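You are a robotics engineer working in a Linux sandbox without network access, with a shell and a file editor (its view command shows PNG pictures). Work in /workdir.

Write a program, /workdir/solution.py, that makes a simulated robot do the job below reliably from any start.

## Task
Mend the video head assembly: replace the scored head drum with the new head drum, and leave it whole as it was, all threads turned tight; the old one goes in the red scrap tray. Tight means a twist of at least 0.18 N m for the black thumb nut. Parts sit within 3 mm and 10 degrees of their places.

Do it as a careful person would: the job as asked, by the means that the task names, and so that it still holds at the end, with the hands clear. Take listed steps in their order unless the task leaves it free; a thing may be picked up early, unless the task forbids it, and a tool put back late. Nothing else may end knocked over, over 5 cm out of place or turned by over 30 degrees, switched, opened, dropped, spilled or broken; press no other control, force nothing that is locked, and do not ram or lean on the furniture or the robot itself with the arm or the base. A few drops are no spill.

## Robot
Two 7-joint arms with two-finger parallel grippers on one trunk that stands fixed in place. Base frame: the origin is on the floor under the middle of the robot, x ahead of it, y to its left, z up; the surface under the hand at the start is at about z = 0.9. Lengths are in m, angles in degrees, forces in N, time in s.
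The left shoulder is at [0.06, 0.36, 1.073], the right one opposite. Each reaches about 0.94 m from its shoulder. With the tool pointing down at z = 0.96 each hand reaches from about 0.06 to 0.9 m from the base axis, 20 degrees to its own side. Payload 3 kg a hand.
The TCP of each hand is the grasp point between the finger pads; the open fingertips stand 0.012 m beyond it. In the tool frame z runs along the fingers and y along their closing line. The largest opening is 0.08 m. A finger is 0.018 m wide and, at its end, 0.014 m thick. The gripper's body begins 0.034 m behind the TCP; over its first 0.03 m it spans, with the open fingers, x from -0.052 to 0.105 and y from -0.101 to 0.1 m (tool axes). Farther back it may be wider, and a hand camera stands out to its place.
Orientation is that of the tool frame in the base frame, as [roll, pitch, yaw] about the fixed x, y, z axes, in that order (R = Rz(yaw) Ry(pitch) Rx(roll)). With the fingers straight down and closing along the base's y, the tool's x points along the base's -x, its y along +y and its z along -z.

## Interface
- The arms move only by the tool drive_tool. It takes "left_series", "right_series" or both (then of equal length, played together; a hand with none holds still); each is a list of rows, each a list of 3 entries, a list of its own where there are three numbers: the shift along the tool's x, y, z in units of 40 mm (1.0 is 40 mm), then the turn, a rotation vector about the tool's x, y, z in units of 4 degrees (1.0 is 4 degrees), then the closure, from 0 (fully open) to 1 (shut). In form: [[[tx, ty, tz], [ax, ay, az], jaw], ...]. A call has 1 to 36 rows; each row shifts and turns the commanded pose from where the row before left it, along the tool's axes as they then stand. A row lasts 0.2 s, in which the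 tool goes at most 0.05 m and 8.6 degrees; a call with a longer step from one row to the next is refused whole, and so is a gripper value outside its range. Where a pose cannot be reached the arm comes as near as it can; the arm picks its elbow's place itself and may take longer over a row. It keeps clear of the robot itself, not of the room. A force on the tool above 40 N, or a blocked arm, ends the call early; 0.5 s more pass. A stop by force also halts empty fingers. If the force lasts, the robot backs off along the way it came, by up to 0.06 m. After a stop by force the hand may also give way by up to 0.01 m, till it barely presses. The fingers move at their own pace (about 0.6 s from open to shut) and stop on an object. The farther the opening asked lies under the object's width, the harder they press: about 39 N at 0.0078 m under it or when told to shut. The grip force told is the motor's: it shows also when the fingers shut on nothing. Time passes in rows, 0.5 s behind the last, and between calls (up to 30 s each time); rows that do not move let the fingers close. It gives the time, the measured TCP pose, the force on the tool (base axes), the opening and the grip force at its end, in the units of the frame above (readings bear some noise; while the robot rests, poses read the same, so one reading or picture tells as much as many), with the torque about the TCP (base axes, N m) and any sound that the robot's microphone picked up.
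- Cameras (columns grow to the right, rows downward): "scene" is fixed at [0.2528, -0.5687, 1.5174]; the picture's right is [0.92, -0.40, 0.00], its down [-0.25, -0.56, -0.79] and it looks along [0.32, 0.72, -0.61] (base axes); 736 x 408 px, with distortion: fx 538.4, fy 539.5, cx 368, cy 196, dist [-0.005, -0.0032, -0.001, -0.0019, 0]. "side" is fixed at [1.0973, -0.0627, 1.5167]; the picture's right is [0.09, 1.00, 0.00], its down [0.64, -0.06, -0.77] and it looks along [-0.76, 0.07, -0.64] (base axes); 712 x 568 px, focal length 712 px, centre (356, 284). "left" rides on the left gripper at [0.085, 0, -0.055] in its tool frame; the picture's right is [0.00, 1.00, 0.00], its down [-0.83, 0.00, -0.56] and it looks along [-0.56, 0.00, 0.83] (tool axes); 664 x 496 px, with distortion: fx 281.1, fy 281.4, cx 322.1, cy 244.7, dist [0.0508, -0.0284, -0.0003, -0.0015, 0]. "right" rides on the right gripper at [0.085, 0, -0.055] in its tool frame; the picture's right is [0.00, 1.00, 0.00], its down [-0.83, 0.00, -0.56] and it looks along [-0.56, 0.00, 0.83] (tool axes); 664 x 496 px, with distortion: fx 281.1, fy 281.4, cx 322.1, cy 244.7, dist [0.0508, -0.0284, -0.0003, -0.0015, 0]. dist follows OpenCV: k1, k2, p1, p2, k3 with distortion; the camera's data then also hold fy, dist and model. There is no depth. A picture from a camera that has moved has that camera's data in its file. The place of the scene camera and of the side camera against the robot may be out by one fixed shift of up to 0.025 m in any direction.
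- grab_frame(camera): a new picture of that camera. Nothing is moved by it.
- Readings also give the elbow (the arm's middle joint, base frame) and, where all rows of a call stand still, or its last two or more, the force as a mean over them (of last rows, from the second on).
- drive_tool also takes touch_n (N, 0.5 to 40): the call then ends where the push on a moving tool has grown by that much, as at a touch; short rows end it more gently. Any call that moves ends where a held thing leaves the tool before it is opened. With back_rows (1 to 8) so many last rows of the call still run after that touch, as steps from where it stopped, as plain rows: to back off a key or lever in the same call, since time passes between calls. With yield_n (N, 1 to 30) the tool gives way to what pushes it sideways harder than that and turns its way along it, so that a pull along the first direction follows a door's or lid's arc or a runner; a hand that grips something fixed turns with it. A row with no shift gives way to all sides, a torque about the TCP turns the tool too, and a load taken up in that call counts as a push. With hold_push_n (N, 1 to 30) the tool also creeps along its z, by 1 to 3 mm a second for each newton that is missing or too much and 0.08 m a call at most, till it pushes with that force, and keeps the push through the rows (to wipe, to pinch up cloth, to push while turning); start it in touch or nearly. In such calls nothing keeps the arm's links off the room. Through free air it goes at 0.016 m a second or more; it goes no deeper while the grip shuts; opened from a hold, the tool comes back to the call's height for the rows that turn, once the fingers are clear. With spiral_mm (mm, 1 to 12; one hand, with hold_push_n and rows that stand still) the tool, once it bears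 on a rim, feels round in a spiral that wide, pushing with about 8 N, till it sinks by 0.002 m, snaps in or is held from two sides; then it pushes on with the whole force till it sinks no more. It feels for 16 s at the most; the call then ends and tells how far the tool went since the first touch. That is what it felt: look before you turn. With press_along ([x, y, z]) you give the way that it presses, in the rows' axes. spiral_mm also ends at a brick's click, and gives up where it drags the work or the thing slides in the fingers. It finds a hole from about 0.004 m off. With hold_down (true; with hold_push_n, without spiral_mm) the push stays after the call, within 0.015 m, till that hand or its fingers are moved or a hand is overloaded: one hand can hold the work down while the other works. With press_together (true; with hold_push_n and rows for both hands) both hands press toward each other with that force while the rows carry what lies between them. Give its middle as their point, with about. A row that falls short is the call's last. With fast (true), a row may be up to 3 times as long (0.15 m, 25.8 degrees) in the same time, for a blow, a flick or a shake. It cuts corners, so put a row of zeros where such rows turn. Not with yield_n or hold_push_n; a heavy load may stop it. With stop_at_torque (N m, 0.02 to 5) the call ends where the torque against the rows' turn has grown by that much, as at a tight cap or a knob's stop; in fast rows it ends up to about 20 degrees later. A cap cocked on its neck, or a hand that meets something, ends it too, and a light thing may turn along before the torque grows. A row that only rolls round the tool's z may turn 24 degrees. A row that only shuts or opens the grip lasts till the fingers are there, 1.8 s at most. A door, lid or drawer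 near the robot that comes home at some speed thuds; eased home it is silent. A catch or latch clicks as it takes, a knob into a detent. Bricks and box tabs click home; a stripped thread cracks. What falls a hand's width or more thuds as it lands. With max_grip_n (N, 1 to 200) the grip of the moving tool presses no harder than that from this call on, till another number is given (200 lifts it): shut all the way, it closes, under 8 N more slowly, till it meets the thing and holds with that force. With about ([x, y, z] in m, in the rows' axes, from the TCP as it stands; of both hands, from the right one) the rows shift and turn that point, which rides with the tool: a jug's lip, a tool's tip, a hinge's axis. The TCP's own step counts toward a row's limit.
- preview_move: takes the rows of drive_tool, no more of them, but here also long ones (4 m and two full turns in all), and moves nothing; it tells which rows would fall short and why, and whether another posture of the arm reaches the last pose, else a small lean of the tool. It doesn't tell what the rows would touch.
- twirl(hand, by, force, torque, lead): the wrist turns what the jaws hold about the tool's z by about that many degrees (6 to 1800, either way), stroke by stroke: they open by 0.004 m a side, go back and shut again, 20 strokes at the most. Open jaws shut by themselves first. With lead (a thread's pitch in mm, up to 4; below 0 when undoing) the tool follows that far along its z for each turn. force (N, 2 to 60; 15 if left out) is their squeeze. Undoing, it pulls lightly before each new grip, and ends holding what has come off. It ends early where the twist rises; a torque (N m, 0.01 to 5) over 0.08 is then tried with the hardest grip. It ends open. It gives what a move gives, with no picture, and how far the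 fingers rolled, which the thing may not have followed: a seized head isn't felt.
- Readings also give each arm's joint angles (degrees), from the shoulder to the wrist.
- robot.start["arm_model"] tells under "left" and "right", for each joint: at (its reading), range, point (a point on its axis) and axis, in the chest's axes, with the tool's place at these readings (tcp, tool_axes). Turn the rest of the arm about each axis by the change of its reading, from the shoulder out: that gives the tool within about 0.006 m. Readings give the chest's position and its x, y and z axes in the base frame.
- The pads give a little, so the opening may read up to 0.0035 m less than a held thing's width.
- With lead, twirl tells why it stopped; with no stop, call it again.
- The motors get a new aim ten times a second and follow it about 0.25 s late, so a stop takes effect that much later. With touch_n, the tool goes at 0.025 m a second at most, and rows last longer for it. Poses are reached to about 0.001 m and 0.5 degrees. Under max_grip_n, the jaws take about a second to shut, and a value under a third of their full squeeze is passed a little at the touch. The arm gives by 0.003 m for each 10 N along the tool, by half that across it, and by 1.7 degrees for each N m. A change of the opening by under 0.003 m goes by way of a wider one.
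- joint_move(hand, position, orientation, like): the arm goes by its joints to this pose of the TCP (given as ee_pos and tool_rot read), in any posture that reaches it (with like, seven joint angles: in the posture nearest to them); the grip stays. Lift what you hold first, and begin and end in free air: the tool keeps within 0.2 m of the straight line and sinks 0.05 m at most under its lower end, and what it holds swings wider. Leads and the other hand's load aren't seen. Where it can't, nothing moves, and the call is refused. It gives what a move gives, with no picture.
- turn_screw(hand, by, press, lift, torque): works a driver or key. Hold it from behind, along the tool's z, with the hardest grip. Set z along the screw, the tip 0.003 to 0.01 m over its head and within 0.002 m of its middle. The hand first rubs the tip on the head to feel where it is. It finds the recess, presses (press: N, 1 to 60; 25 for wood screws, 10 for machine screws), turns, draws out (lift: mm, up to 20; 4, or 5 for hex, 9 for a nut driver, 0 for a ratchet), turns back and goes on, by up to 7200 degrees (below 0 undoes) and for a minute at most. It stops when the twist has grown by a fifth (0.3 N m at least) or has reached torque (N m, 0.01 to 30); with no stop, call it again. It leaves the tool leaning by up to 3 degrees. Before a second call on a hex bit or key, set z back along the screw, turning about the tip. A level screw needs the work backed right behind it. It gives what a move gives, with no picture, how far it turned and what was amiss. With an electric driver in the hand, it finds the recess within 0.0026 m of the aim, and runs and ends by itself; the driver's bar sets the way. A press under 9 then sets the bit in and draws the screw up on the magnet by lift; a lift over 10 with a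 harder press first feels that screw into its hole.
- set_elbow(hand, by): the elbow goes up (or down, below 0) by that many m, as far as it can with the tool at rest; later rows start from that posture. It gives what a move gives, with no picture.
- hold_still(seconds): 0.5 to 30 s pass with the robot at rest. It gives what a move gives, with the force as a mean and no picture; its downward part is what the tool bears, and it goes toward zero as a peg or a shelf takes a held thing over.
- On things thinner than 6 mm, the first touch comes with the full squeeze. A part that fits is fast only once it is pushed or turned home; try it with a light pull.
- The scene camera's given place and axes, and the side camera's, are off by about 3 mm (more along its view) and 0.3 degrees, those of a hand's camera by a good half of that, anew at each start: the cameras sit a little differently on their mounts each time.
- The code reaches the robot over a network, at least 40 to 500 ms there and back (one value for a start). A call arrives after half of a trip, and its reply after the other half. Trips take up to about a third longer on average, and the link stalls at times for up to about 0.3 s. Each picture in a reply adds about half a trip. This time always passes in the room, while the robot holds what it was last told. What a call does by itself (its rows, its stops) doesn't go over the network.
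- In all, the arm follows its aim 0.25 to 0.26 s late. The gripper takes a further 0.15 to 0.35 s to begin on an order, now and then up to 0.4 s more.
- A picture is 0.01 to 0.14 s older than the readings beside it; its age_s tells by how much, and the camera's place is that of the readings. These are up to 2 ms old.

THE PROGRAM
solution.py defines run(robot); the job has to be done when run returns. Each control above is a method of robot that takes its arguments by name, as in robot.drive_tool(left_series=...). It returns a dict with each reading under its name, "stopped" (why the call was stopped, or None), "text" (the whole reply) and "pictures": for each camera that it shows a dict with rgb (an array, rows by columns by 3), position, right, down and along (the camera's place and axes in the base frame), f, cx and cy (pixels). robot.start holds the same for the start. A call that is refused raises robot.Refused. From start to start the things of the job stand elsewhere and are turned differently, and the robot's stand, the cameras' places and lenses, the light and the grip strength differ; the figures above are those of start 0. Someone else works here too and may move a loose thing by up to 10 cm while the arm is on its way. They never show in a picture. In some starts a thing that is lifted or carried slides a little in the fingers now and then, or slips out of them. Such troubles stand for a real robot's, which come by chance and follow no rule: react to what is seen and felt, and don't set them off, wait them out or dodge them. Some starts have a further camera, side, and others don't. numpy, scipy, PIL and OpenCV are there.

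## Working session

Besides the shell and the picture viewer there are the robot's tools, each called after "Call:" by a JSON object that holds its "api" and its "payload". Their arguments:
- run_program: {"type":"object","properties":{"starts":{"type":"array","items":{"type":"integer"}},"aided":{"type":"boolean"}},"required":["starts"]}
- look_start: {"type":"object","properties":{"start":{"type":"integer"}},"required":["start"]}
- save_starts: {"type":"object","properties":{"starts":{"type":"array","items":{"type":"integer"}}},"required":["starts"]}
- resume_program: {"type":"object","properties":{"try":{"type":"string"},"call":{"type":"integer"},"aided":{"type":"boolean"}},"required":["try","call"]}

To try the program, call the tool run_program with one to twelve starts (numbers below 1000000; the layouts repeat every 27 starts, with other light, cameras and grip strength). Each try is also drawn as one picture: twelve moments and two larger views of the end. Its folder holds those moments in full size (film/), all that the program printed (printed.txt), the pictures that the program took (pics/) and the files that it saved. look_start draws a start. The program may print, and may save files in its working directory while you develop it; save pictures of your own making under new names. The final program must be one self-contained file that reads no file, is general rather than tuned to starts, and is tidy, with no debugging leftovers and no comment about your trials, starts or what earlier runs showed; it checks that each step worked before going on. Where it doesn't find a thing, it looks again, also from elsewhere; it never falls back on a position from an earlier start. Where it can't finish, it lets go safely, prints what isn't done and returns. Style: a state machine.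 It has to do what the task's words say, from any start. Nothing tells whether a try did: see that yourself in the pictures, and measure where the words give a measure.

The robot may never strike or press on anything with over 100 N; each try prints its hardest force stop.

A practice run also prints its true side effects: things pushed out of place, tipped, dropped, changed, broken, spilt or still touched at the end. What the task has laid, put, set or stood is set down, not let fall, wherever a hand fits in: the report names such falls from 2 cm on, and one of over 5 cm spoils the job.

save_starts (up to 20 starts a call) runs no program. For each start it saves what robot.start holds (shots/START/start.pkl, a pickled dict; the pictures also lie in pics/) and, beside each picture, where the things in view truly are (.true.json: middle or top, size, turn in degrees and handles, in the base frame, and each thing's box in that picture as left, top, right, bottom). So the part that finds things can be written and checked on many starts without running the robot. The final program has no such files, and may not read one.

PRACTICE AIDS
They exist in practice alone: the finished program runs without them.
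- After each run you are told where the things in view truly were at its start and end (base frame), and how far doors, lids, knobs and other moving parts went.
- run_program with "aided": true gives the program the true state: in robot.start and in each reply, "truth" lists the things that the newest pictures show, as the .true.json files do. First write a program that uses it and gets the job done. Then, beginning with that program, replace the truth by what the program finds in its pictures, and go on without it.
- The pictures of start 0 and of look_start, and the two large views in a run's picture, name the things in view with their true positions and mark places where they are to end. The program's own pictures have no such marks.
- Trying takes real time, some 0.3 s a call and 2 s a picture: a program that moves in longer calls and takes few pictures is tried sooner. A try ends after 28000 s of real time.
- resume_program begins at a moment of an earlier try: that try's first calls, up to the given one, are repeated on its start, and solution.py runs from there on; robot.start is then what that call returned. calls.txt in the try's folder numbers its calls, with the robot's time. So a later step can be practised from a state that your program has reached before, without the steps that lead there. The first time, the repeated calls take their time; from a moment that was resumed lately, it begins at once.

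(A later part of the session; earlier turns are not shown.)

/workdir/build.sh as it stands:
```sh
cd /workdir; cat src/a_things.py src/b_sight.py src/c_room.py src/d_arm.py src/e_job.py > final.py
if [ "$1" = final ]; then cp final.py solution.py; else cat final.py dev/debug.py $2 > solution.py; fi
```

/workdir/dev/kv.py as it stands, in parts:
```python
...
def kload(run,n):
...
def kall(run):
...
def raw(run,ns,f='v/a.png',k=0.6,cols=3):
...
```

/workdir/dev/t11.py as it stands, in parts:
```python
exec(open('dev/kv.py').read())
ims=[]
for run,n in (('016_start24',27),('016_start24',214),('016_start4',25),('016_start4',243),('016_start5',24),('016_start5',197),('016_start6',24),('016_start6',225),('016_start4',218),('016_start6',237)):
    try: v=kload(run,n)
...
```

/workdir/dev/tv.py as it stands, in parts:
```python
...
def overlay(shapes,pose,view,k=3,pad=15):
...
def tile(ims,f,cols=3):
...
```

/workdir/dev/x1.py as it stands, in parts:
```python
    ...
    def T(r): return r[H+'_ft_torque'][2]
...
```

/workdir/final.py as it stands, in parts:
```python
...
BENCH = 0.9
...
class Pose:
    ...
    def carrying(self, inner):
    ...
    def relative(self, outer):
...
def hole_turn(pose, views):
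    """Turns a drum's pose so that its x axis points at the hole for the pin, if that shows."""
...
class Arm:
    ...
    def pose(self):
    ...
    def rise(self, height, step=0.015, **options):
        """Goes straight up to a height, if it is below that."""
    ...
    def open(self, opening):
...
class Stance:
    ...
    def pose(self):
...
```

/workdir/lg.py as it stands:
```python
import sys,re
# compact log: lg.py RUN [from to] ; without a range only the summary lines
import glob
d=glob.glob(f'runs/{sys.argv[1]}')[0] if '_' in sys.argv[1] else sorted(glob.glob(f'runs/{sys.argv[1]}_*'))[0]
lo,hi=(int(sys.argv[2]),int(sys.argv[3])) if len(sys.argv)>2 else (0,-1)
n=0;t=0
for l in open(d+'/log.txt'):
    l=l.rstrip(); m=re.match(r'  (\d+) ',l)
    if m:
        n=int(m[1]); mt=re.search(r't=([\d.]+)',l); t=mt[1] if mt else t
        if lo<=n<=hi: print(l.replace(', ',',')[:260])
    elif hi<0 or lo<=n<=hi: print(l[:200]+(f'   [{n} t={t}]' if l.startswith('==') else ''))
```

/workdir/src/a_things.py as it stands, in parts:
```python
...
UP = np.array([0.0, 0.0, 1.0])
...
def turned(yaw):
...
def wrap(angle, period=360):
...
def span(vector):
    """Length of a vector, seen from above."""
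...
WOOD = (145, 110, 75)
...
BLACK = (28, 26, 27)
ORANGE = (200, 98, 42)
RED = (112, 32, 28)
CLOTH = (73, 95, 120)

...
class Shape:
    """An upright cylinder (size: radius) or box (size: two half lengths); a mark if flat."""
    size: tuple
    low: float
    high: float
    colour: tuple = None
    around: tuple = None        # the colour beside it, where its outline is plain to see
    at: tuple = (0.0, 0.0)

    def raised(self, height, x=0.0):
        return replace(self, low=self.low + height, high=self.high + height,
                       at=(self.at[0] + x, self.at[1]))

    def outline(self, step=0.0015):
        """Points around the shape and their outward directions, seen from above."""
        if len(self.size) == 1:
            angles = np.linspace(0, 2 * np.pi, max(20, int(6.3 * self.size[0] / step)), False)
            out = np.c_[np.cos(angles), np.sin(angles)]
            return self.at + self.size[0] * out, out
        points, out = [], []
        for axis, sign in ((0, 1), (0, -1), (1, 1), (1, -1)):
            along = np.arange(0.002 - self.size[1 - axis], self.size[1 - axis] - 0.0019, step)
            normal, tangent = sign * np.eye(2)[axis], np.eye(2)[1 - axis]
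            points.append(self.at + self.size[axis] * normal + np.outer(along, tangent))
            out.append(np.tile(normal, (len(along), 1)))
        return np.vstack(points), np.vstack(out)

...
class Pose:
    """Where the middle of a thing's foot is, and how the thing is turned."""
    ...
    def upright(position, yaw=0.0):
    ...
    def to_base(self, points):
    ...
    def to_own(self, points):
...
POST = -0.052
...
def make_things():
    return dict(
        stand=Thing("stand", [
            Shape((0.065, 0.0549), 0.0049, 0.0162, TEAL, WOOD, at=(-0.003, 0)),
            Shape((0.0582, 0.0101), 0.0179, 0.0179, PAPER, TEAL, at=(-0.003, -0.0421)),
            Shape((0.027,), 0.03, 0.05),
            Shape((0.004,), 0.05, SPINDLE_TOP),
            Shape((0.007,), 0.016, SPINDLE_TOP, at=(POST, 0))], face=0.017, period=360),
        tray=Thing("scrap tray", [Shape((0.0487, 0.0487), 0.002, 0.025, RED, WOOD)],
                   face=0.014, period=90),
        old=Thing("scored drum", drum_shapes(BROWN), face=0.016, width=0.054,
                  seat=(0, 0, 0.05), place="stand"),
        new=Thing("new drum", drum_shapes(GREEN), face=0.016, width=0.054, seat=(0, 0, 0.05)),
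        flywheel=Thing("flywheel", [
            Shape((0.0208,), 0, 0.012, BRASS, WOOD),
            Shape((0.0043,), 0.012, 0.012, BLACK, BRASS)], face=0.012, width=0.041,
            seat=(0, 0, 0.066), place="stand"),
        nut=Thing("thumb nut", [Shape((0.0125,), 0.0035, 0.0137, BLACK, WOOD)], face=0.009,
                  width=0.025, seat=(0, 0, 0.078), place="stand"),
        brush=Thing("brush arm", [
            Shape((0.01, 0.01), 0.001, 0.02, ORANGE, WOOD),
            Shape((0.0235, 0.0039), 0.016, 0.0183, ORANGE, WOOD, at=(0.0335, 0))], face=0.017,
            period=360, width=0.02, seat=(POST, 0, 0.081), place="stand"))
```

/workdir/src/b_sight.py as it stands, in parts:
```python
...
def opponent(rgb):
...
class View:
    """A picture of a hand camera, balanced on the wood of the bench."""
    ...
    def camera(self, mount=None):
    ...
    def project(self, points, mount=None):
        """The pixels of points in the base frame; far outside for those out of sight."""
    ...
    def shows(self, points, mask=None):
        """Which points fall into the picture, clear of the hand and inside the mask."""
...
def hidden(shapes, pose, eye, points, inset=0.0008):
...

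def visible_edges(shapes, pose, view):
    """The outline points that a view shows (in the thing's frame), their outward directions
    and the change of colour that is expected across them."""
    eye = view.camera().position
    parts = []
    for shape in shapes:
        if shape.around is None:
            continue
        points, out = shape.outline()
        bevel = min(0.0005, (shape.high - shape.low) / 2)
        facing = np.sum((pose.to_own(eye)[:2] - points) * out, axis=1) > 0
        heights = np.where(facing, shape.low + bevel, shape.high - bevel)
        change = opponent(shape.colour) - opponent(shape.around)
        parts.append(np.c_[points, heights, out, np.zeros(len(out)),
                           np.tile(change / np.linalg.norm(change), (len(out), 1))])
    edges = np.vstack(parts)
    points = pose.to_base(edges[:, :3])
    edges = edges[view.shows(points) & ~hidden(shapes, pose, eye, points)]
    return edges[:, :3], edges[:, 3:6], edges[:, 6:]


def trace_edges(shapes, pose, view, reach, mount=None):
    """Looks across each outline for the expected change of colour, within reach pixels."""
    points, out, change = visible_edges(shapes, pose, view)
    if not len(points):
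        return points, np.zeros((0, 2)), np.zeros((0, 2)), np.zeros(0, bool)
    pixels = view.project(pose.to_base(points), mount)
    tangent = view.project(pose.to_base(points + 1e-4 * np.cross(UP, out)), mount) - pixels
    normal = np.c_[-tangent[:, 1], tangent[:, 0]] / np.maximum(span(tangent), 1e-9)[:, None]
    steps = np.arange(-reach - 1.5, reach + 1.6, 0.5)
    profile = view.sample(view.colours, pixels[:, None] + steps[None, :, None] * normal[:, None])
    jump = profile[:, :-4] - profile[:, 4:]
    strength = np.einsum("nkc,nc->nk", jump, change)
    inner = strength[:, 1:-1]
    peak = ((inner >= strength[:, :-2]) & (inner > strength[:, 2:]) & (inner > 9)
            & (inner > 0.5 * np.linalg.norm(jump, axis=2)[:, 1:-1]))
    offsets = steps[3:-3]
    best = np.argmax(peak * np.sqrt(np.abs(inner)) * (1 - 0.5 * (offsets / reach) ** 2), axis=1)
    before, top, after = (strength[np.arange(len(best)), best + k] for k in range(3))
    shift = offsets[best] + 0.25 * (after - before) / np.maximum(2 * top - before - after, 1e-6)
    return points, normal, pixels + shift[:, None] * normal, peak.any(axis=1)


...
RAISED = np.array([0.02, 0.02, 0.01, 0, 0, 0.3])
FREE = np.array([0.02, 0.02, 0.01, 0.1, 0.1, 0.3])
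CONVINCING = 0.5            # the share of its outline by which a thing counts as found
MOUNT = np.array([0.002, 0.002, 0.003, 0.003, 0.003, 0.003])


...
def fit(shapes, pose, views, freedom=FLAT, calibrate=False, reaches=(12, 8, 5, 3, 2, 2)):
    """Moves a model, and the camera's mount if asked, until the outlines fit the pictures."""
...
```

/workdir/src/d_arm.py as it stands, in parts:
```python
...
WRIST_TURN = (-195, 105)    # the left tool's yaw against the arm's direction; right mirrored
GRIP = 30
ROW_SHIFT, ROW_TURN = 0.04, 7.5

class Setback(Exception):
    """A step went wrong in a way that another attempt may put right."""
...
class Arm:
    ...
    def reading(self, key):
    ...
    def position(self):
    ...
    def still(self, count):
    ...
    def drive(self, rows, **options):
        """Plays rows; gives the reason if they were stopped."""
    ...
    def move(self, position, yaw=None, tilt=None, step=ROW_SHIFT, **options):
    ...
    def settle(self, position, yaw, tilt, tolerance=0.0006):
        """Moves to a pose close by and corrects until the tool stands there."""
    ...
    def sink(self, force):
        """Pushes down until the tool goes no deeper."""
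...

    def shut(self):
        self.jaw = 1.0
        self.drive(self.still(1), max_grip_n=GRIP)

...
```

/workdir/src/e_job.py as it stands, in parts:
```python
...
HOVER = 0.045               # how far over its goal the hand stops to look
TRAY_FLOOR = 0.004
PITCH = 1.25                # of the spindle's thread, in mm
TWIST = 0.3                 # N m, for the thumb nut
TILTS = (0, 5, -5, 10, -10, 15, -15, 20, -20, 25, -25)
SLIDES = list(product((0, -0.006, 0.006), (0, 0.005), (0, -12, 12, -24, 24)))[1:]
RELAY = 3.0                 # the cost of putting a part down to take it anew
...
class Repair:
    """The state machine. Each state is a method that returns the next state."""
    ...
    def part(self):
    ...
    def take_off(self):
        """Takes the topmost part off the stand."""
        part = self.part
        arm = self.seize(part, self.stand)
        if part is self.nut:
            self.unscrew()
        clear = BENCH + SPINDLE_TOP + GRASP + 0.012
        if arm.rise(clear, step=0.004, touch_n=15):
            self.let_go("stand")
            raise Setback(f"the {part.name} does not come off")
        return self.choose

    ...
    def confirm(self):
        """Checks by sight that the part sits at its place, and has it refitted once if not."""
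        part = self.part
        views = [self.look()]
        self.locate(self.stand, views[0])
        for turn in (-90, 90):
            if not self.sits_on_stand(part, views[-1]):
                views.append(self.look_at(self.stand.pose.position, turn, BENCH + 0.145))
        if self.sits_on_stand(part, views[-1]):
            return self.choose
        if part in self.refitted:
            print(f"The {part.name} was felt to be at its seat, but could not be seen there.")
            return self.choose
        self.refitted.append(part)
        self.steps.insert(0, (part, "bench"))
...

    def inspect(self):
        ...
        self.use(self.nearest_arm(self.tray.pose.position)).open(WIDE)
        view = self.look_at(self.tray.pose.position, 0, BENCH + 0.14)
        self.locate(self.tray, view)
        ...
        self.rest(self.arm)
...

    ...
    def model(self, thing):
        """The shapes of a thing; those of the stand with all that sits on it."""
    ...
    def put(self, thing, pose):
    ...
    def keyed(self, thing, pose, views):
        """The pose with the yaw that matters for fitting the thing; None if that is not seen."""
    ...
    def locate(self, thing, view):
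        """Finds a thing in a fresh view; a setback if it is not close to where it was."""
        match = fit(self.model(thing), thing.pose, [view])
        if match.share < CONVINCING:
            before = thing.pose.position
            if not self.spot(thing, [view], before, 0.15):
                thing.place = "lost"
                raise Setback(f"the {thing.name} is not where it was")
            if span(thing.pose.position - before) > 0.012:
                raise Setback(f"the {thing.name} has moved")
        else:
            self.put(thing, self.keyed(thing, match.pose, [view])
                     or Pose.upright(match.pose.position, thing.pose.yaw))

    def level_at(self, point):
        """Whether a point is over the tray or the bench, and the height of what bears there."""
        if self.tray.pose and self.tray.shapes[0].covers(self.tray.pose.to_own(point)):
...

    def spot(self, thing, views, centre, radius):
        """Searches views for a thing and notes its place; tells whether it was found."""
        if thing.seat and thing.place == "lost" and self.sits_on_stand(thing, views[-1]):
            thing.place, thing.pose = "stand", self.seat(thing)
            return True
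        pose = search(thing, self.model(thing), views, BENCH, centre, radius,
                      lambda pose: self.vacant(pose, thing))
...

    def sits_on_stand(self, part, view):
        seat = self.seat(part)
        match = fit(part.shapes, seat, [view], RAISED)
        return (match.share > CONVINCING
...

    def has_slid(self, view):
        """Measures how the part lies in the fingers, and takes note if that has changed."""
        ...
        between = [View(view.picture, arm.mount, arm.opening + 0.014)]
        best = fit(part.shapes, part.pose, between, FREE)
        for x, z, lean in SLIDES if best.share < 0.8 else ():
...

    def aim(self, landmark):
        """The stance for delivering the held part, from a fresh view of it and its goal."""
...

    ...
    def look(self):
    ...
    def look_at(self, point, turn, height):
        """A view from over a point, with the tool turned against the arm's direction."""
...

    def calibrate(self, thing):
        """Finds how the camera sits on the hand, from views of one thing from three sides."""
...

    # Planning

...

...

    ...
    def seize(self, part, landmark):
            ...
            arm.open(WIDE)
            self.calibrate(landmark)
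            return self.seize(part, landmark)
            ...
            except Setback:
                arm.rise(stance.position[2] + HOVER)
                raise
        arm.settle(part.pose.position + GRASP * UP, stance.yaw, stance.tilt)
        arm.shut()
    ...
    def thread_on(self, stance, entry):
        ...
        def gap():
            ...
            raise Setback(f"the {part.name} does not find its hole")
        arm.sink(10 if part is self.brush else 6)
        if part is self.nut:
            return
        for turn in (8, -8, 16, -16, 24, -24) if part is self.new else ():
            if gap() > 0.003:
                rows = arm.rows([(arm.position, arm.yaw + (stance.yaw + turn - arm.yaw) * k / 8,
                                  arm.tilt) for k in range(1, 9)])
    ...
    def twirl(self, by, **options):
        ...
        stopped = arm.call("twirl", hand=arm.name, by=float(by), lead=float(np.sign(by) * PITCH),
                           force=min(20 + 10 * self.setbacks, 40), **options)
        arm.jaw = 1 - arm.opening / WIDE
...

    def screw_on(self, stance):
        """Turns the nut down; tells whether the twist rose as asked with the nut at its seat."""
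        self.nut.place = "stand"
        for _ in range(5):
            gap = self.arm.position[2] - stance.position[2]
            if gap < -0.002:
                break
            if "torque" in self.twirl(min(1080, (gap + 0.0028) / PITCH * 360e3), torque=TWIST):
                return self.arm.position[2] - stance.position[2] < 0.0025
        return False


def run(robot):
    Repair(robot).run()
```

```bash
cd /workdir; python3 - <<'E'
def rep(a,b):
    global s
    assert s.count(a)==1,(s.count(a),a)
    s=s.replace(a,b)
def between(a,b,new):
    global s
    i=s.index(a); j=s.index(b,i); s=s[:i]+new+s[j:]
p='src/a_things.py'; s=open(p).read()
rep('''    at: tuple = (0.0, 0.0)
''','''    at: tuple = (0.0, 0.0)
    shiny: bool = False         # then any change of colour counts as its outline
    sharp: bool = False         # then its upright edges belong to its outline
''')
rep('''        """Points around the shape and their outward directions, seen from above."""''','''        """Points around the shape, anticlockwise from above, and their outward directions."""''')
between('''        for axis, sign in ((0, 1), (0, -1)''','''        return np.vstack(points), np.vstack(out)''','''        for axis, sign in ((0, 1), (1, 1), (0, -1), (1, -1)):
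            half = self.size[1 - axis] - 0.0015
            along = np.linspace(-half, half, int(2 * half / step) + 2)
            normal = sign * np.eye(2)[axis]
            points.append(self.at + self.size[axis] * normal + np.outer(along, normal[::-1] * [-1, 1]))
            out.append(np.tile(normal, (len(along), 1)))
''')
rep('''ORANGE = (200, 98, 42)
''','''ORANGE = (200, 98, 42)
COPPER = (195, 125, 75)
''')
rep('''            Shape((0.01, 0.01), 0.001, 0.02, ORANGE, WOOD),
            Shape((0.0235, 0.0039), 0.016, 0.0183, ORANGE, WOOD, at=(0.0335, 0))], face=0.017,
            period=360, width=0.02, seat=(POST, 0, 0.081), place="stand"))''','''            Shape((0.01, 0.01), 0.001, 0.02, ORANGE, WOOD, sharp=True),
            Shape((0.0235, 0.0039), 0.016, 0.0183, COPPER, WOOD, at=(0.0335, 0), shiny=True)],
            face=0.017, period=360, width=0.02, seat=(POST, 0, 0.081), place="stand"))''')
open(p,'w').write(s)
p='src/b_sight.py'; s=open(p).read()
between('def visible_edges','''    pixels = view.project(pose.to_base(points), mount)''','''def silhouette(shape, eye):
    """Points on the outline of a shape as an eye above it sees it, and its direction there."""
    rim, out = shape.outline()
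    bevel = min(0.0005, (shape.high - shape.low) / 2)
    facing = np.sum((eye[:2] - rim) * out, axis=1) > 0
    points = [np.c_[rim, np.where(facing, shape.low + bevel, shape.high - bevel)]]
    along = [np.c_[-out[:, 1], out[:, 0], np.zeros(len(out))]]
    for k in np.flatnonzero(facing != np.roll(facing, 1)) if shape.sharp else ():
        corner = shape.at + (out[k] + out[k - 1]) * (np.array(shape.size) - bevel / 2)
        points.append([[*corner, z] for z in np.arange(shape.low + 0.002, shape.high - 0.001, 0.001)])
        along.append(np.tile(-UP if facing[k] else UP, (len(points[-1]), 1)))
    return np.vstack(points), np.vstack(along)


def visible_edges(shapes, pose, view):
    """The outline points that a view shows (in the thing's frame), the outline's direction
    there and the change of colour that is expected across it."""
    eye = view.camera().position
    parts = []
    for shape in shapes:
        if shape.around:
            points, along = silhouette(shape, pose.to_own(eye))
            change = opponent(shape.colour) - opponent(shape.around)
            change *= 0 if shape.shiny else 1 / np.linalg.norm(change)
            parts.append(np.c_[points, along, np.tile(change, (len(points), 1))])
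    edges = np.vstack(parts)
    points = pose.to_base(edges[:, :3])
    edges = edges[view.shows(points) & ~hidden(shapes, pose, eye, points)]
    return edges[:, :3], edges[:, 3:6], edges[:, 6:]


def trace_edges(shapes, pose, view, reach, mount=None):
    """Looks across each outline for the expected change of colour, within reach pixels."""
    points, along, change = visible_edges(shapes, pose, view)
    if not len(points):
        return points, np.zeros((0, 2)), np.zeros((0, 2)), np.zeros(0, bool)
''')
rep("points + 1e-4 * np.cross(UP, out)","points + 1e-4 * along")
rep('''    strength = np.einsum("nkc,nc->nk", jump, change)
''','''    size = np.linalg.norm(jump, axis=2)
    strength = np.where(change.any(axis=1)[:, None], np.einsum("nkc,nc->nk", jump, change), size)
''')
rep("0.5 * np.linalg.norm(jump, axis=2)[:, 1:-1]","0.5 * size[:, 1:-1]")
open(p,'w').write(s)
E
sh build.sh; cat >> dev/kv.py <<'E'
TN={'stand':'video head stand','tray':'red scrap tray','new':'new head drum','old':'scored head drum','flywheel':'brass flywheel disc','nut':'black thumb nut','brush':'orange brush arm'}
CEN={'stand':[-0.003,0,0.046],'brush':[0.0235,0,0.01],'tray':[0,0,0.012],'nut':[0,0,0.007],'new':[0,0,.008],'old':[0,0,.008],'flywheel':[0,0,.006]}
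def truepose(v,k):
    for x in v.truth or []:
        if x['name']==TN[k] and 'centre' in x and 'tilt' in x:
            p=Pose.upright(x['centre']-turned(x['yaw'])@CEN[k],x['yaw']); p.tilt=x['tilt']; return p
def wide(v): 
    w=View(v.picture,v.mount,v.r[v.hand+'_gripper_width']+0.014); return w
E
cat > dev/t12.py <<'E'
exec(open('dev/kv.py').read())
D=[]
for run in ('015','016_start4','016_start5','016_start6','016_start24'):
    for n in kall(run):
        v=kload(run,n); t=truepose(v,'brush')
        if t and t.tilt<4 and v.mount.any() and span(t.position-v.tool.position)<0.08: D.append((run,n,wide(v) if v.T['brush'].place=='hand' else v,t,v.T['brush'].place))
pickle.dump(len(D),open('/dev/null','wb'))
B=make_things()['brush'].shapes
for name,sh in (('old',[replace(B[0],sharp=False),replace(B[1],shiny=False,colour=ORANGE)]),('sharp',[B[0],replace(B[1],shiny=False,colour=ORANGE)]),('both',B),('allshiny',[replace(B[0],shiny=True),B[1]])):
    R=[]; ims=[]
    for run,n,v,t,place in D:
        m=fit(sh,Pose.upright(t.position+[.001,-.001,0],t.yaw+1),[v]); 
        far=max(fit(sh,Pose.upright(t.position+d,t.yaw+y),[v]).share for d,y in (([.03,.02,0],0),([-.03,.02,0],40),([0,0,0],90),([0,0,0],180)))
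        R.append((m.share*100,span(m.pose.position-t.position)*1000,abs(wrap(m.pose.yaw-t.yaw)),far*100)); ims.append((m.share,run,n,m,v))
    R=np.array(R); print(name,len(R),'share',np.percentile(R[:,0],[0,10,50]),'err',np.percentile(R[:,1],[50,90,100]),'yaw',np.percentile(R[:,2],[50,100]),'wrong',np.percentile(R[:,3],[50,90,100]))
    if name=='both':
        ims.sort(key=lambda a:a[0]); tile([overlay(sh,a[3].pose,a[4],1.6,12) for a in ims[:8]],'v/a.png',8); print([(round(a[0],2),a[1],a[2]) for a in ims[:8]])
E
python3 dev/t12.py
```

```text
old 52 share [36.5 44.4 73.5] err [1.  1.6 2.8] yaw [0.7 1.7] wrong [41.5 71.1 92.5]
sharp 52 share [43.3 53.7 77.5] err [0.8 1.4 2.8] yaw [0.7 1.6] wrong [53.2 77.  84.7]
both 52 share [63.  74.2 90.2] err [0.8 1.3 1.9] yaw [0.3 1.2] wrong [55.7 78.9 86.1]
[(np.float64(0.63), '015', 25), (np.float64(0.66), '016_start4', 281), (np.float64(0.66), '016_start24', 160), (np.float64(0.72), '016_start4', 291), (np.float64(0.74), '016_start4', 253), (np.float64(0.74), '016_start24', 206), (np.float64(0.76), '016_start4', 243), (np.float64(0.76), '016_start4', 298)]
allshiny 52 share [63.4 83.  95.4] err [0.8 1.2 1.9] yaw [0.3 1.2] wrong [61.2 89.9 98.3]
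```

View /workdir/v/a.png

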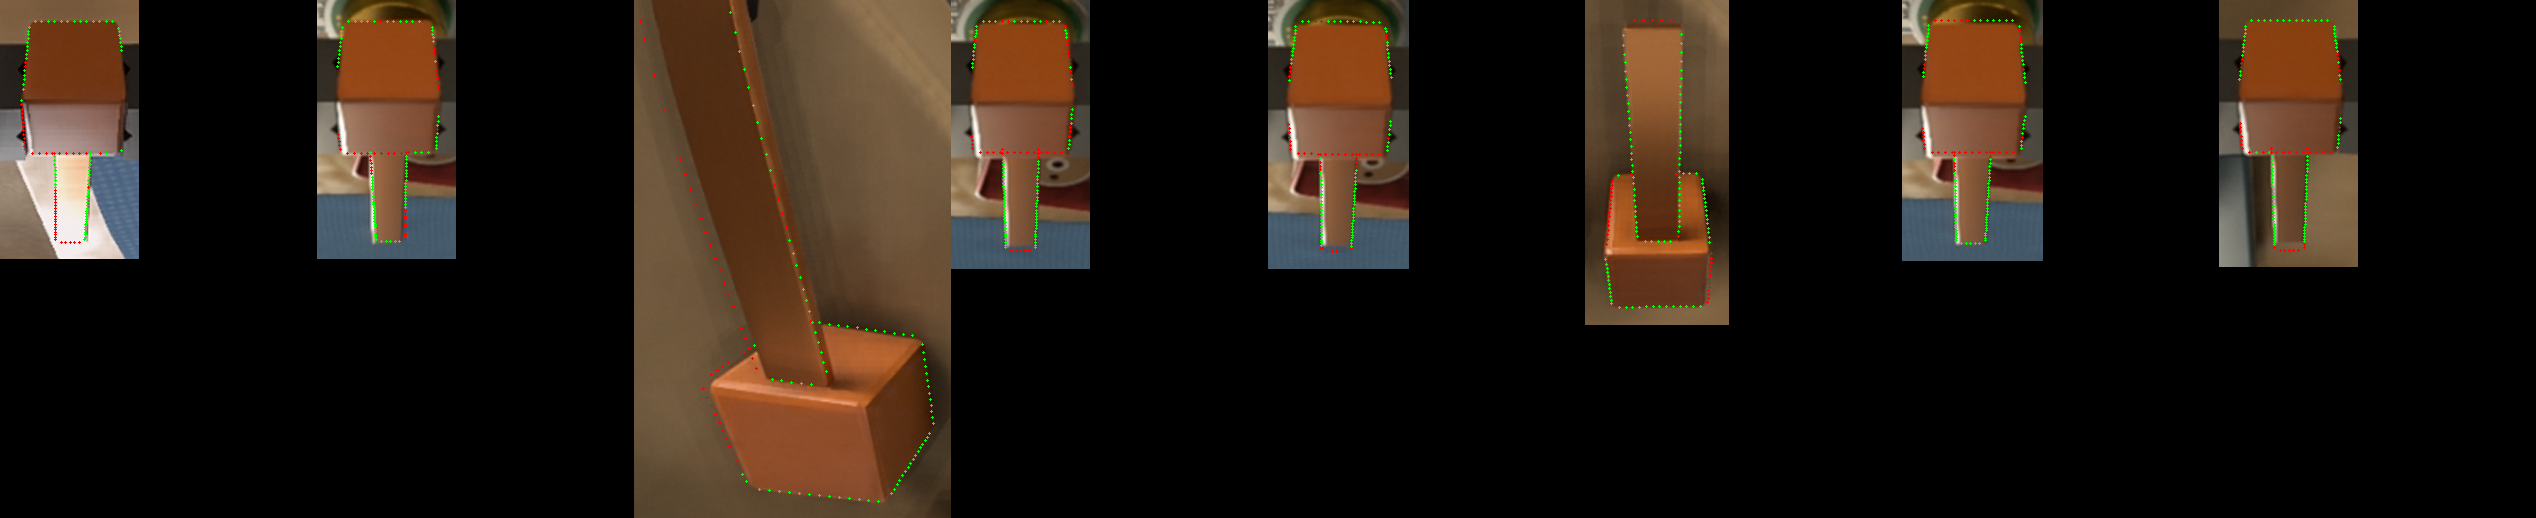

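```bash
cd /workdir; cat > ed.py <<'E'
class Ed:
    def __init__(s,p): s.p=p; s.s=open(p).read()
    def __enter__(s): return s
    def __exit__(s,t,*a):
        if t is None: open(s.p,'w').write(s.s)
    def rep(s,a,b):
        assert s.s.count(a)==1,(s.s.count(a),a); s.s=s.s.replace(a,b)
    def between(s,a,b,new):
        assert s.s.count(a)==1,(s.s.count(a),a); i=s.s.index(a); j=s.s.index(b,i); s.s=s.s[:i]+new+s.s[j:]
E
python3 - <<'E'
from ed import Ed
with Ed('src/e_job.py') as e:
    e.between('''        match = fit(self.model(thing), thing.pose, [view])
        if match.share < CONVINCING:''','''    def level_at''','''        before = thing.pose
        match = fit(self.model(thing), before, [view])
        if match.share > PLAIN or not self.spot(thing, [view], before.position, 0.15):
            if match.share < CONVINCING:
                thing.place = "lost"
                raise Setback(f"the {thing.name} is not where it was")
            self.put(thing, self.keyed(thing, match.pose, [view])
                     or Pose.upright(match.pose.position, before.yaw))
        if span(thing.pose.position - before.position) > 0.012:
            raise Setback(f"the {thing.name} has moved")

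''')
    e.between('''        best = fit(part.shapes, part.pose, between, FREE)''','''    def aim(self''','''        steady = fit(part.shapes, part.pose, between, RAISED, reaches=(4, 3, 2))
        if steady.share > 0.55:
            return False
        matches = [fit(part.shapes, arm.pose.carrying(slide.carrying(arm.hold)), between, FREE)
                   for slide in SLIDES]
        best = max(matches, key=lambda match: match.found)
        if best.share < PLAIN or best.found < 1.4 * steady.found:
            return False
        arm.hold, part.pose = best.pose.relative(arm.pose), best.pose
        return True

''')
    e.between('SLIDES = ','RELAY = ','''SLIDES = [Pose(np.array([x, 0, z]), Rotation.from_euler("y", lean, degrees=True).as_matrix())
          for x, z, lean in product((0, -0.006, 0.006), (0, 0.005), (0, -12, 12, -24, 24))]
''')
    e.rep('''TWIST = 0.3                 # N m, for the thumb nut
''','''TIGHT = 0.25                # N m that the thumb nut must bear; well over the 0.18 asked
NUT_RISE = 0.0075           # how far over its seat the nut meets the thread
''')
    e.between('''    def screw_on(self''','''def run(robot)''','''    def screw_on(self, stance):
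        """Turns the nut down; tells whether it ends at its seat and tight."""
        arm = self.arm
        self.nut.place = "stand"
        for _ in range(5):
            height = arm.position[2]
            stopped = self.twirl(1080, torque=0.2)
            if (stopped or arm.position[2] > height - 0.0015) and self.tighten(stance):
                return arm.position[2] - stance.position[2] < 0.004
        return False

    def tighten(self, stance):
        """Turns the nut on in small steps; tells whether it bears the twist at a standstill."""
        arm = self.arm
        place = arm.position
        arm.open(self.nut.width + 0.014)
        arm.move(place, stance.yaw + 30, 0)
        arm.settle(place, stance.yaw + 30, 0)
        arm.shut(HARD_GRIP)
        for _ in range(30):
            arm.drive([[[0, 0, 0], [0, 0, 0.5], 1.0]] + arm.still(2))
            twist = arm.reading("ft_torque")[2]
            if twist > TIGHT:
                print(f"The thumb nut bears {twist:.2f} N m.")
                return True
        return False


''')
    e.rep('''                           force=min(20 + 10 * self.setbacks, 40), **options)''','''                           force=HARD_GRIP, **options)''')
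    e.rep('''        arm.sink(10 if part is self.brush else 6)
        if part is self.nut:
            return
''','''        arm.sink(10 if part is self.brush else 6)
''')
    e.rep('''        if gap() > 0.003:
            raise Setback(f"the {part.name} does not go down to its seat")''','''        if abs(gap() - NUT_RISE * (part is self.nut)) > 0.003:
            raise Setback(f"the {part.name} does not go down to its seat")''')
with Ed('src/b_sight.py') as e:
    e.rep('''CONVINCING = 0.5            # the share of its outline by which a thing counts as found
''','''CONVINCING = 0.5            # the share of its outline by which a thing counts as found
PLAIN = 0.72                # the share that leaves no doubt
''')
with Ed('src/d_arm.py') as e:
    e.rep('GRIP = 30\n','GRIP, HARD_GRIP = 30, 50\n')
    e.rep('''    def shut(self):''','''    def shut(self, force=GRIP):''')
    e.rep('max_grip_n=GRIP','max_grip_n=force')
E
sh build.sh; cat > dev/t13.py <<'E'
exec(open('dev/kv.py').read())
class F: Refused=KeyError
rng=np.random.default_rng(0); out={}
for run in sys.argv[1:] or ('015','016_start4','016_start5','016_start6','016_start24'):
    for n in kall(run):
        v=kload(run,n); held=[k for k,t in v.T.items() if t.place=='hand']
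        if not held: continue
        k=held[0]; t=truepose(v,k)
        if not t or t.tilt>3: continue
        f=F(); f.start=v.r; j=Repair(f); a=j.arm=[a for a in j.arms if a.name==v.hand][0]; a.mount=v.mount; a.part=v.T[k]
        true=t.relative(a.pose); res=[]
        for x,z,lean in ((0,0,0),(rng.uniform(-1.2,1.2),rng.uniform(-1,1),0),(0,4,0),(5,1,0),(0,2,10*rng.choice([-1,1])),(-3,6,20*rng.choice([-1,1]))):
            sl=Pose(np.array([x,0,z])/1000,Rotation.from_euler('y',lean,degrees=True).as_matrix())
            a.hold=true.relative(sl); a.part.pose=a.pose.carrying(a.hold); r=j.has_slid(v); c=a.part.pose.relative(t)
            res.append((r,np.linalg.norm(c.position)*1000,c.lean))
        out.setdefault(k,[]).append(res)
for k,R in out.items():
    R=np.array(R); print(k,len(R))
    for i in range(6):
        d=R[R[:,i,0]>0,i]; print('   case',i,'detected',len(d),*(('err',np.percentile(d[:,1],[50,100]),'lean',np.percentile(d[:,2],[50,100])) if len(d) else ()))
E
time python3 dev/t13.py
```

```text
brush 15
   case 0 detected 0
   case 1 detected 0
   case 2 detected 3 err [3.6 4.1] lean [3.1 3.8]
   case 3 detected 1 err [1. 1.] lean [0.4 0.4]
   case 4 detected 3 err [1.5 3.6] lean [0.7 3.2]
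   case 5 detected 6 err [1.3 3.3] lean [0.9 3. ]
nut 12
   case 0 detected 0
   case 1 detected 0
   case 2 detected 9 err [1.4 4.7] lean [1.3 4.5]
   case 3 detected 9 err [1.5 4.5] lean [1.3 4.3]
   case 4 detected 7 err [1.1 3.9] lean [1.5 3.6]
   case 5 detected 9 err [1.9 4. ] lean [2.8 3.2]
flywheel 12
   case 0 detected 0
   case 1 detected 0
   case 2 detected 8 err [1.2 3. ] lean [0.8 1.8]
   case 3 detected 10 err [1.1 2.6] lean [0.6 1.6]
   case 4 detected 11 err [1.  2.4] lean [0.6 1.1]
   case 5 detected 11 err [1.2 1.8] lean [0.4 1.8]
old 7
   case 0 detected 0
   case 1 detected 0
   case 2 detected 7 err [0.9 1.3] lean [0.4 0.7]
   case 3 detected 7 err [0.9 1.3] lean [0.4 0.7]
   case 4 detected 7 err [0.9 1.3] lean [0.4 0.8]
   case 5 detected 7 err [0.9 1.3] lean [0.3 0.8]
new 7
   case 0 detected 0
   case 1 detected 0
   case 2 detected 6 err [1.2 1.8] lean [0.2 0.5]
   case 3 detected 5 err [1.2 1.3] lean [0.2 0.5]
   case 4 detected 6 err [1.1 1.7] lean [0.3 0.5]
   case 5 detected 7 err [1.2 1.8] lean [0.3 0.5]
real	2m30.669s
user	2m8.689s
sys	0m1.256s
```

```bash
cd /workdir; for s in 4 6 24; do grep -E -B1 "LOC new|HOLD.*new" runs/016_start$s/log.txt | grep -v '^--' | paste - - | cut -c1-120; done; cat > dev/t14.py <<'E'
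exec(open('dev/kv.py').read())
ims=[]
for run in ('016_start6','016_start4'):
  for n in kall(run):
    v=kload(run,n); t=truepose(v,'new')
    if t and span(t.position-v.tool.position)<0.03 and v.T['new'].place!='stand':
        w=wide(v) if v.T['new'].place=='hand' else v
        m=fit(v.T['new'].shapes,t,[w]); h=hole_turn(m.pose,[w]); print(run,n,h and round(wrap(h.yaw-t.yaw),1))
        ims.append(overlay(v.T['new'].shapes,m.pose,w,1.5,5))
tile(ims[:6],'v/a.png',6)
E
python3 dev/t14.py
```

```text
  131 look left	  LOC new drum 1.00/155 err=[-2.1 -0.1  0. ] yaw=0.5 lean=0.0/0
  134 look left	  LOC new drum 1.00/155 err=[-1.9  0.2  0. ] yaw=-0.3 lean=0.0/0
  140 look left	  HOLD False new drum believed err=[-0.7 -0.9  0.5] yaw=-0.3 lean=0.2/0 last 1.00/155 err=[-1.1  0.4 -0.
  145 look left	  LOC new drum 1.00/155 err=[-1.3 -0.3  0. ] yaw=0.4 lean=0.0/0
  148 look left	  LOC new drum 1.00/155 err=[-1.  -0.6  0. ] yaw=-0.4 lean=0.0/0
  151 look left	  LOC new drum 1.00/155 err=[-1.4 -0.6  0. ] yaw=-0.3 lean=0.0/0
  159 look left	  HOLD False new drum believed err=[-0.9 -1.1 -0.1] yaw=-0.0 lean=0.1/0 last 1.00/155 err=[-1.2 -0.3  0.
  95 look right	  LOC new drum 1.00/155 err=[-0.5  0.   0. ] yaw=-0.0 lean=0.0/0
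  98 look right	  LOC new drum 1.00/155 err=[-0.3 -0.   0. ] yaw=0.5 lean=0.0/0
  103 look right	  HOLD False new drum believed err=[-0.9  0.   0.7] yaw=5.2 lean=0.4/0 last 1.00/155 err=[-1.  -0.2  0.
  111 look left	  LOC new drum 1.00/155 err=[-1.6  1.   0. ] yaw=0.1 lean=0.0/0
  114 look left	  LOC new drum 1.00/155 err=[-0.5 -0.6  0. ] yaw=-1.2 lean=0.0/0
  117 look left	  LOC new drum 0.54/155 err=[-1.8 -1.3  0. ] yaw=-2.9 lean=0.0/0
  122 look left	  HOLD True new drum believed err=[0.1 0.1 1.8] yaw=-3.1 lean=0.0/0 last 1.00/149 err=[0.1 0.1 1.8] yaw=
  128 look left	  LOC new drum 1.00/155 err=[ 0.5 -1.   0. ] yaw=-1.0 lean=0.0/0
  133 look right	  LOC new drum 1.00/155 err=[-0.1 -0.9  0. ] yaw=-0.6 lean=0.0/0
  136 look right	  LOC new drum 0.99/155 err=[ 0.2 -0.9  0. ] yaw=-0.7 lean=0.0/0
  144 look right	  HOLD False new drum believed err=[0.6 0.5 0.5] yaw=0.2 lean=0.0/0 last 1.00/155 err=[0.2 0.1 0.2] yaw
016_start6 95 0.0
016_start6 98 0.5
016_start6 103 0.1
016_start4 131 0.5
016_start4 134 -0.4
016_start4 140 -0.0
016_start4 145 0.3
016_start4 148 -0.4
016_start4 151 -0.3
016_start4 159 -1.5
```

View /workdir/v/a.png

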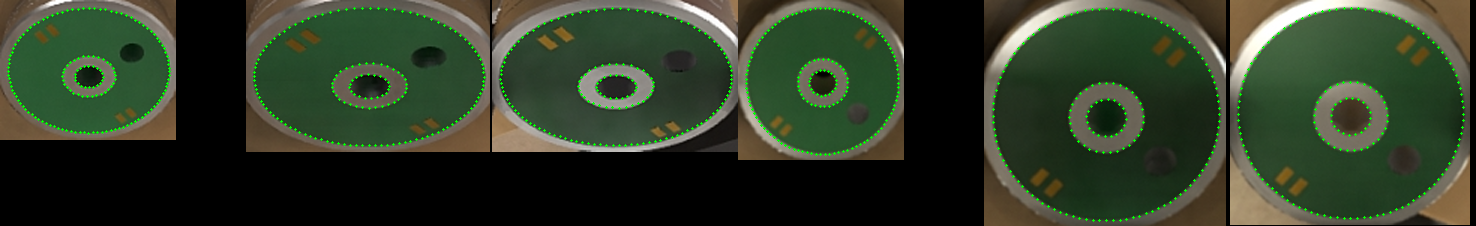

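```bash
cd /workdir; python3 lg.py 016_start24 107 123 | cut -c1-170; python3 - <<'E'
exec(open('dev/kv.py').read())
raw('016_start24',[111,114,117],k=0.7)
E
```

```text
  107 look left
  108 t=358.2 drive left_=13 p=[0.7349,0.098,1.045] r=[-179.8,0.2,158.6] F=[0.7,0.8,-0.3] w=0.0798
  109 look left
  110 t=361.8 drive left_=12 p=[0.7334,0.0976,1.0442] r=[179.8,-0.4,68.6] F=[0.0,-0.1,-0.2] w=0.0798
  111 look left
  LOC new drum 1.00/155 err=[-1.6  1.   0. ] yaw=0.1 lean=0.0/0
  CAL 1.00 [ 1.4  1.2 -4.7] err=[-0.3  0.   0. ] yaw=-0.2 lean=0.0/0 edge=0.624
  GRASP left [732.7  99.  915.5] yaw=-127 tilt=0 cost=0.03
  112 t=364.0 drive left_=1 p=[0.7332,0.0973,1.0445] r=[179.8,-0.3,68.8] F=[-0.2,-0.1,0.8] w=0.0719
  113 t=365.7 drive left_=5 p=[0.7324,0.0987,0.9611] r=[-179.8,0.0,52.7] F=[0.6,-0.2,0.2] w=0.0719
  114 look left
  LOC new drum 1.00/155 err=[-0.5 -0.6  0. ] yaw=-1.2 lean=0.0/0
  115 t=367.1 drive left_=1 p=[0.732,0.099,0.9506] r=[-179.8,0.0,51.7] F=[0.1,-1.0,0.2] w=0.0719
  116 t=369.4 drive left_=8 touch=5 p=[0.7328,0.098,0.9154] r=[179.7,0.1,51.7] F=[0.3,0.3,0.7] w=0.0719
  117 look left
  LOC new drum 0.54/155 err=[-1.8 -1.3  0. ] yaw=-2.9 lean=0.0/0
  118 t=370.7 drive left_=1 p=[0.7313,0.0981,0.9153] r=[-179.9,0.0,51.7] F=[0.2,0.2,-0.2] w=0.0719
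  119 t=372.2 drive left_=1 max_g=30 p=[0.7315,0.0979,0.9156] r=[-179.9,0.0,51.8] F=[0.8,0.4,-0.5] w=0.0539
  120 t=373.7 drive left_=4 p=[0.7329,0.0982,0.96] r=[-179.8,0.0,51.8] F=[0.8,-1.3,-0.1] w=0.0539
== regrasp new drum   [120 t=373.7]
== park new drum   [120 t=373.7]
  SPOT left [667.7 -63.8 915.6] yaw=-38 tilt=-0 cost=3.59
  121 t=377.3 drive left_=13 p=[0.6672,-0.0642,0.9607] r=[-179.8,0.2,141.6] F=[1.0,-0.4,-1.1] w=0.0539
  122 look left
  HOLD True new drum believed err=[0.1 0.1 1.8] yaw=-3.1 lean=0.0/0 last 1.00/149 err=[0.1 0.1 1.8] yaw=-3.1 lean=0.0/0
  SPOT left [669.1 -65.3 913.9] yaw=-38 tilt=0 cost=3.25
  123 t=378.9 drive left_=1 p=[0.6688,-0.0651,0.9604] r=[-179.9,0.2,141.6] F=[-0.2,-0.5,-0.6] w=0.0539
```

View /workdir/v/a.png

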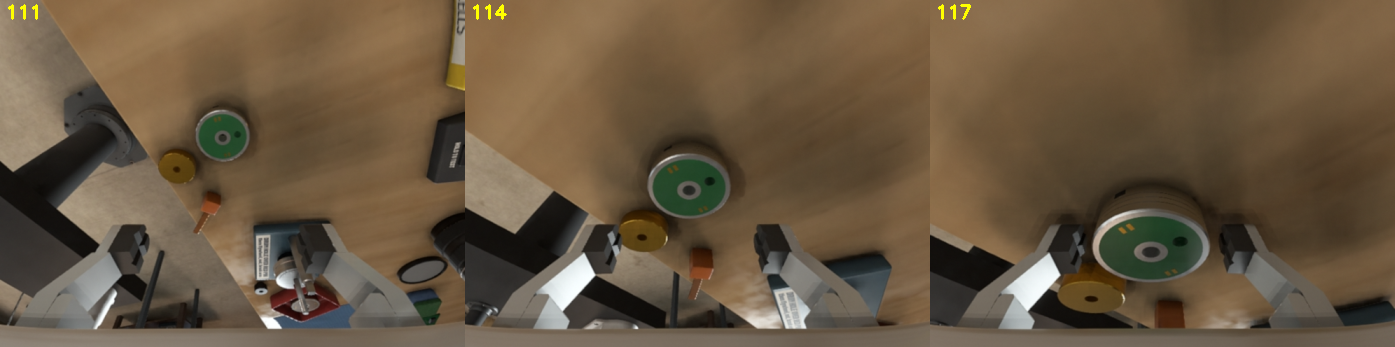

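```bash
cd /workdir; python3 - <<'E'
from ed import Ed
with Ed('src/e_job.py') as e:
    e.between('    def calibrate(self, thing):','    # Planning','''    def calibrate(self):
        """Finds how the camera sits on the hand, from views of the stand from three sides."""
        arm, stand = self.arm, self.stand
        views = [self.look_at(stand.pose.position, turn, OVERVIEW) for turn in (90, 0, -90)]
        self.locate(stand, views[1])
        match = fit(self.model(stand), stand.pose, views, calibrate=True)
        if match.share < CONVINCING:
            raise Setback("the views of the stand do not agree")
        arm.mount[:], arm.calibrated = match.mount, True
        self.put(stand, match.pose)

''')
    e.rep("self.calibrate(landmark)","self.calibrate()")
    e.rep('''TRAY_FLOOR =''','''OVERVIEW = BENCH + 0.145    # the TCP's height for looking at the stand or the tray
TRAY_FLOOR =''')
    e.rep("0, BENCH + 0.14)","0, OVERVIEW)")
    e.between('''        part = self.part
        views = [self.look()]''','''        if part in self.refitted:''','''        part = self.part
        for turn in (None, -90, 90):
            view = self.look_at(self.stand.pose.position, turn, OVERVIEW) if turn else self.look()
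            self.locate(self.stand, view)
            if self.sits_on_stand(part, view):
                return self.choose
''')
    e.rep('''        if thing.seat and thing.place == "lost" and self.sits_on_stand(thing, views[-1]):
            thing.place, thing.pose = "stand", self.seat(thing)
            return True
''','''        if thing.place == "lost" and self.seat_is_open(thing) and any(
                self.sits_on_stand(thing, views[-1], raised) for raised in (0, 0.004, 0.008)):
            if self.goal == "stand":
                self.steps.insert(0, (thing, "bench"))
            thing.place, thing.pose = "stand", self.seat(thing)
            return True
''')
    e.rep('''    def sits_on_stand(self, part, view):
        seat = self.seat(part)
''','''    def seat_is_open(self, thing):
        return thing.seat and not any(part.place == "stand" and part.seat[2] >= thing.seat[2]
                                      for part in self.things)

    def sits_on_stand(self, part, view, raised=0.0):
        seat = self.seat(part)
        seat.position[2] += raised
''')
    e.between('''        steady = fit(part.shapes''','''    def aim(self''','''        best = steady = fit(part.shapes, part.pose, between, RAISED, reaches=(4, 3, 2))
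        if steady.share < 0.55:
            best = max((fit(part.shapes, arm.pose.carrying(slide.carrying(arm.hold)), between, FREE)
                        for slide in SLIDES), key=lambda match: match.found)
        slid = best.share > PLAIN and best.found > 1.4 * steady.found
        if slid:
            part.pose = best.pose
        if part is self.new and best.share > PLAIN:
            part.pose = hole_turn(best.pose, between) or part.pose
        arm.hold = part.pose.relative(arm.pose)
        return slid

''')
    e.rep("(0, 0.005), (0, -12","(0, -0.005, 0.005), (0, -12")
    e.rep('''            arm.rise(stance.position[2] + HOVER)
            raise Setback(f"the fingers did not close''','''            arm.rise(stance.position[2] + HOVER)
            part.place = "lost"
            raise Setback(f"the fingers did not close''')
    e.rep("arm.sink(10 if part","arm.sink(12 if part")
E
sh build.sh; python3 dev/t13.py 016_start6 | grep -E "^[a-z]|case [015]"
```

```text
brush 2
   case 0 detected 0
   case 1 detected 0
   case 5 detected 2 err [1.1 1.1] lean [0.6 0.7]
nut 4
   case 0 detected 0
   case 1 detected 0
   case 5 detected 2 err [1.3 1.8] lean [0.9 1.7]
flywheel 2
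   case 0 detected 0
   case 1 detected 0
   case 5 detected 2 err [0.9 1.1] lean [1.1 1.3]
old 1
   case 0 detected 0
   case 1 detected 0
   case 5 detected 1 err [0.9 0.9] lean [0.4 0.4]
new 1
   case 0 detected 0
   case 1 detected 0
   case 5 detected 1 err [1.1 1.1] lean [0.3 0.3]
```

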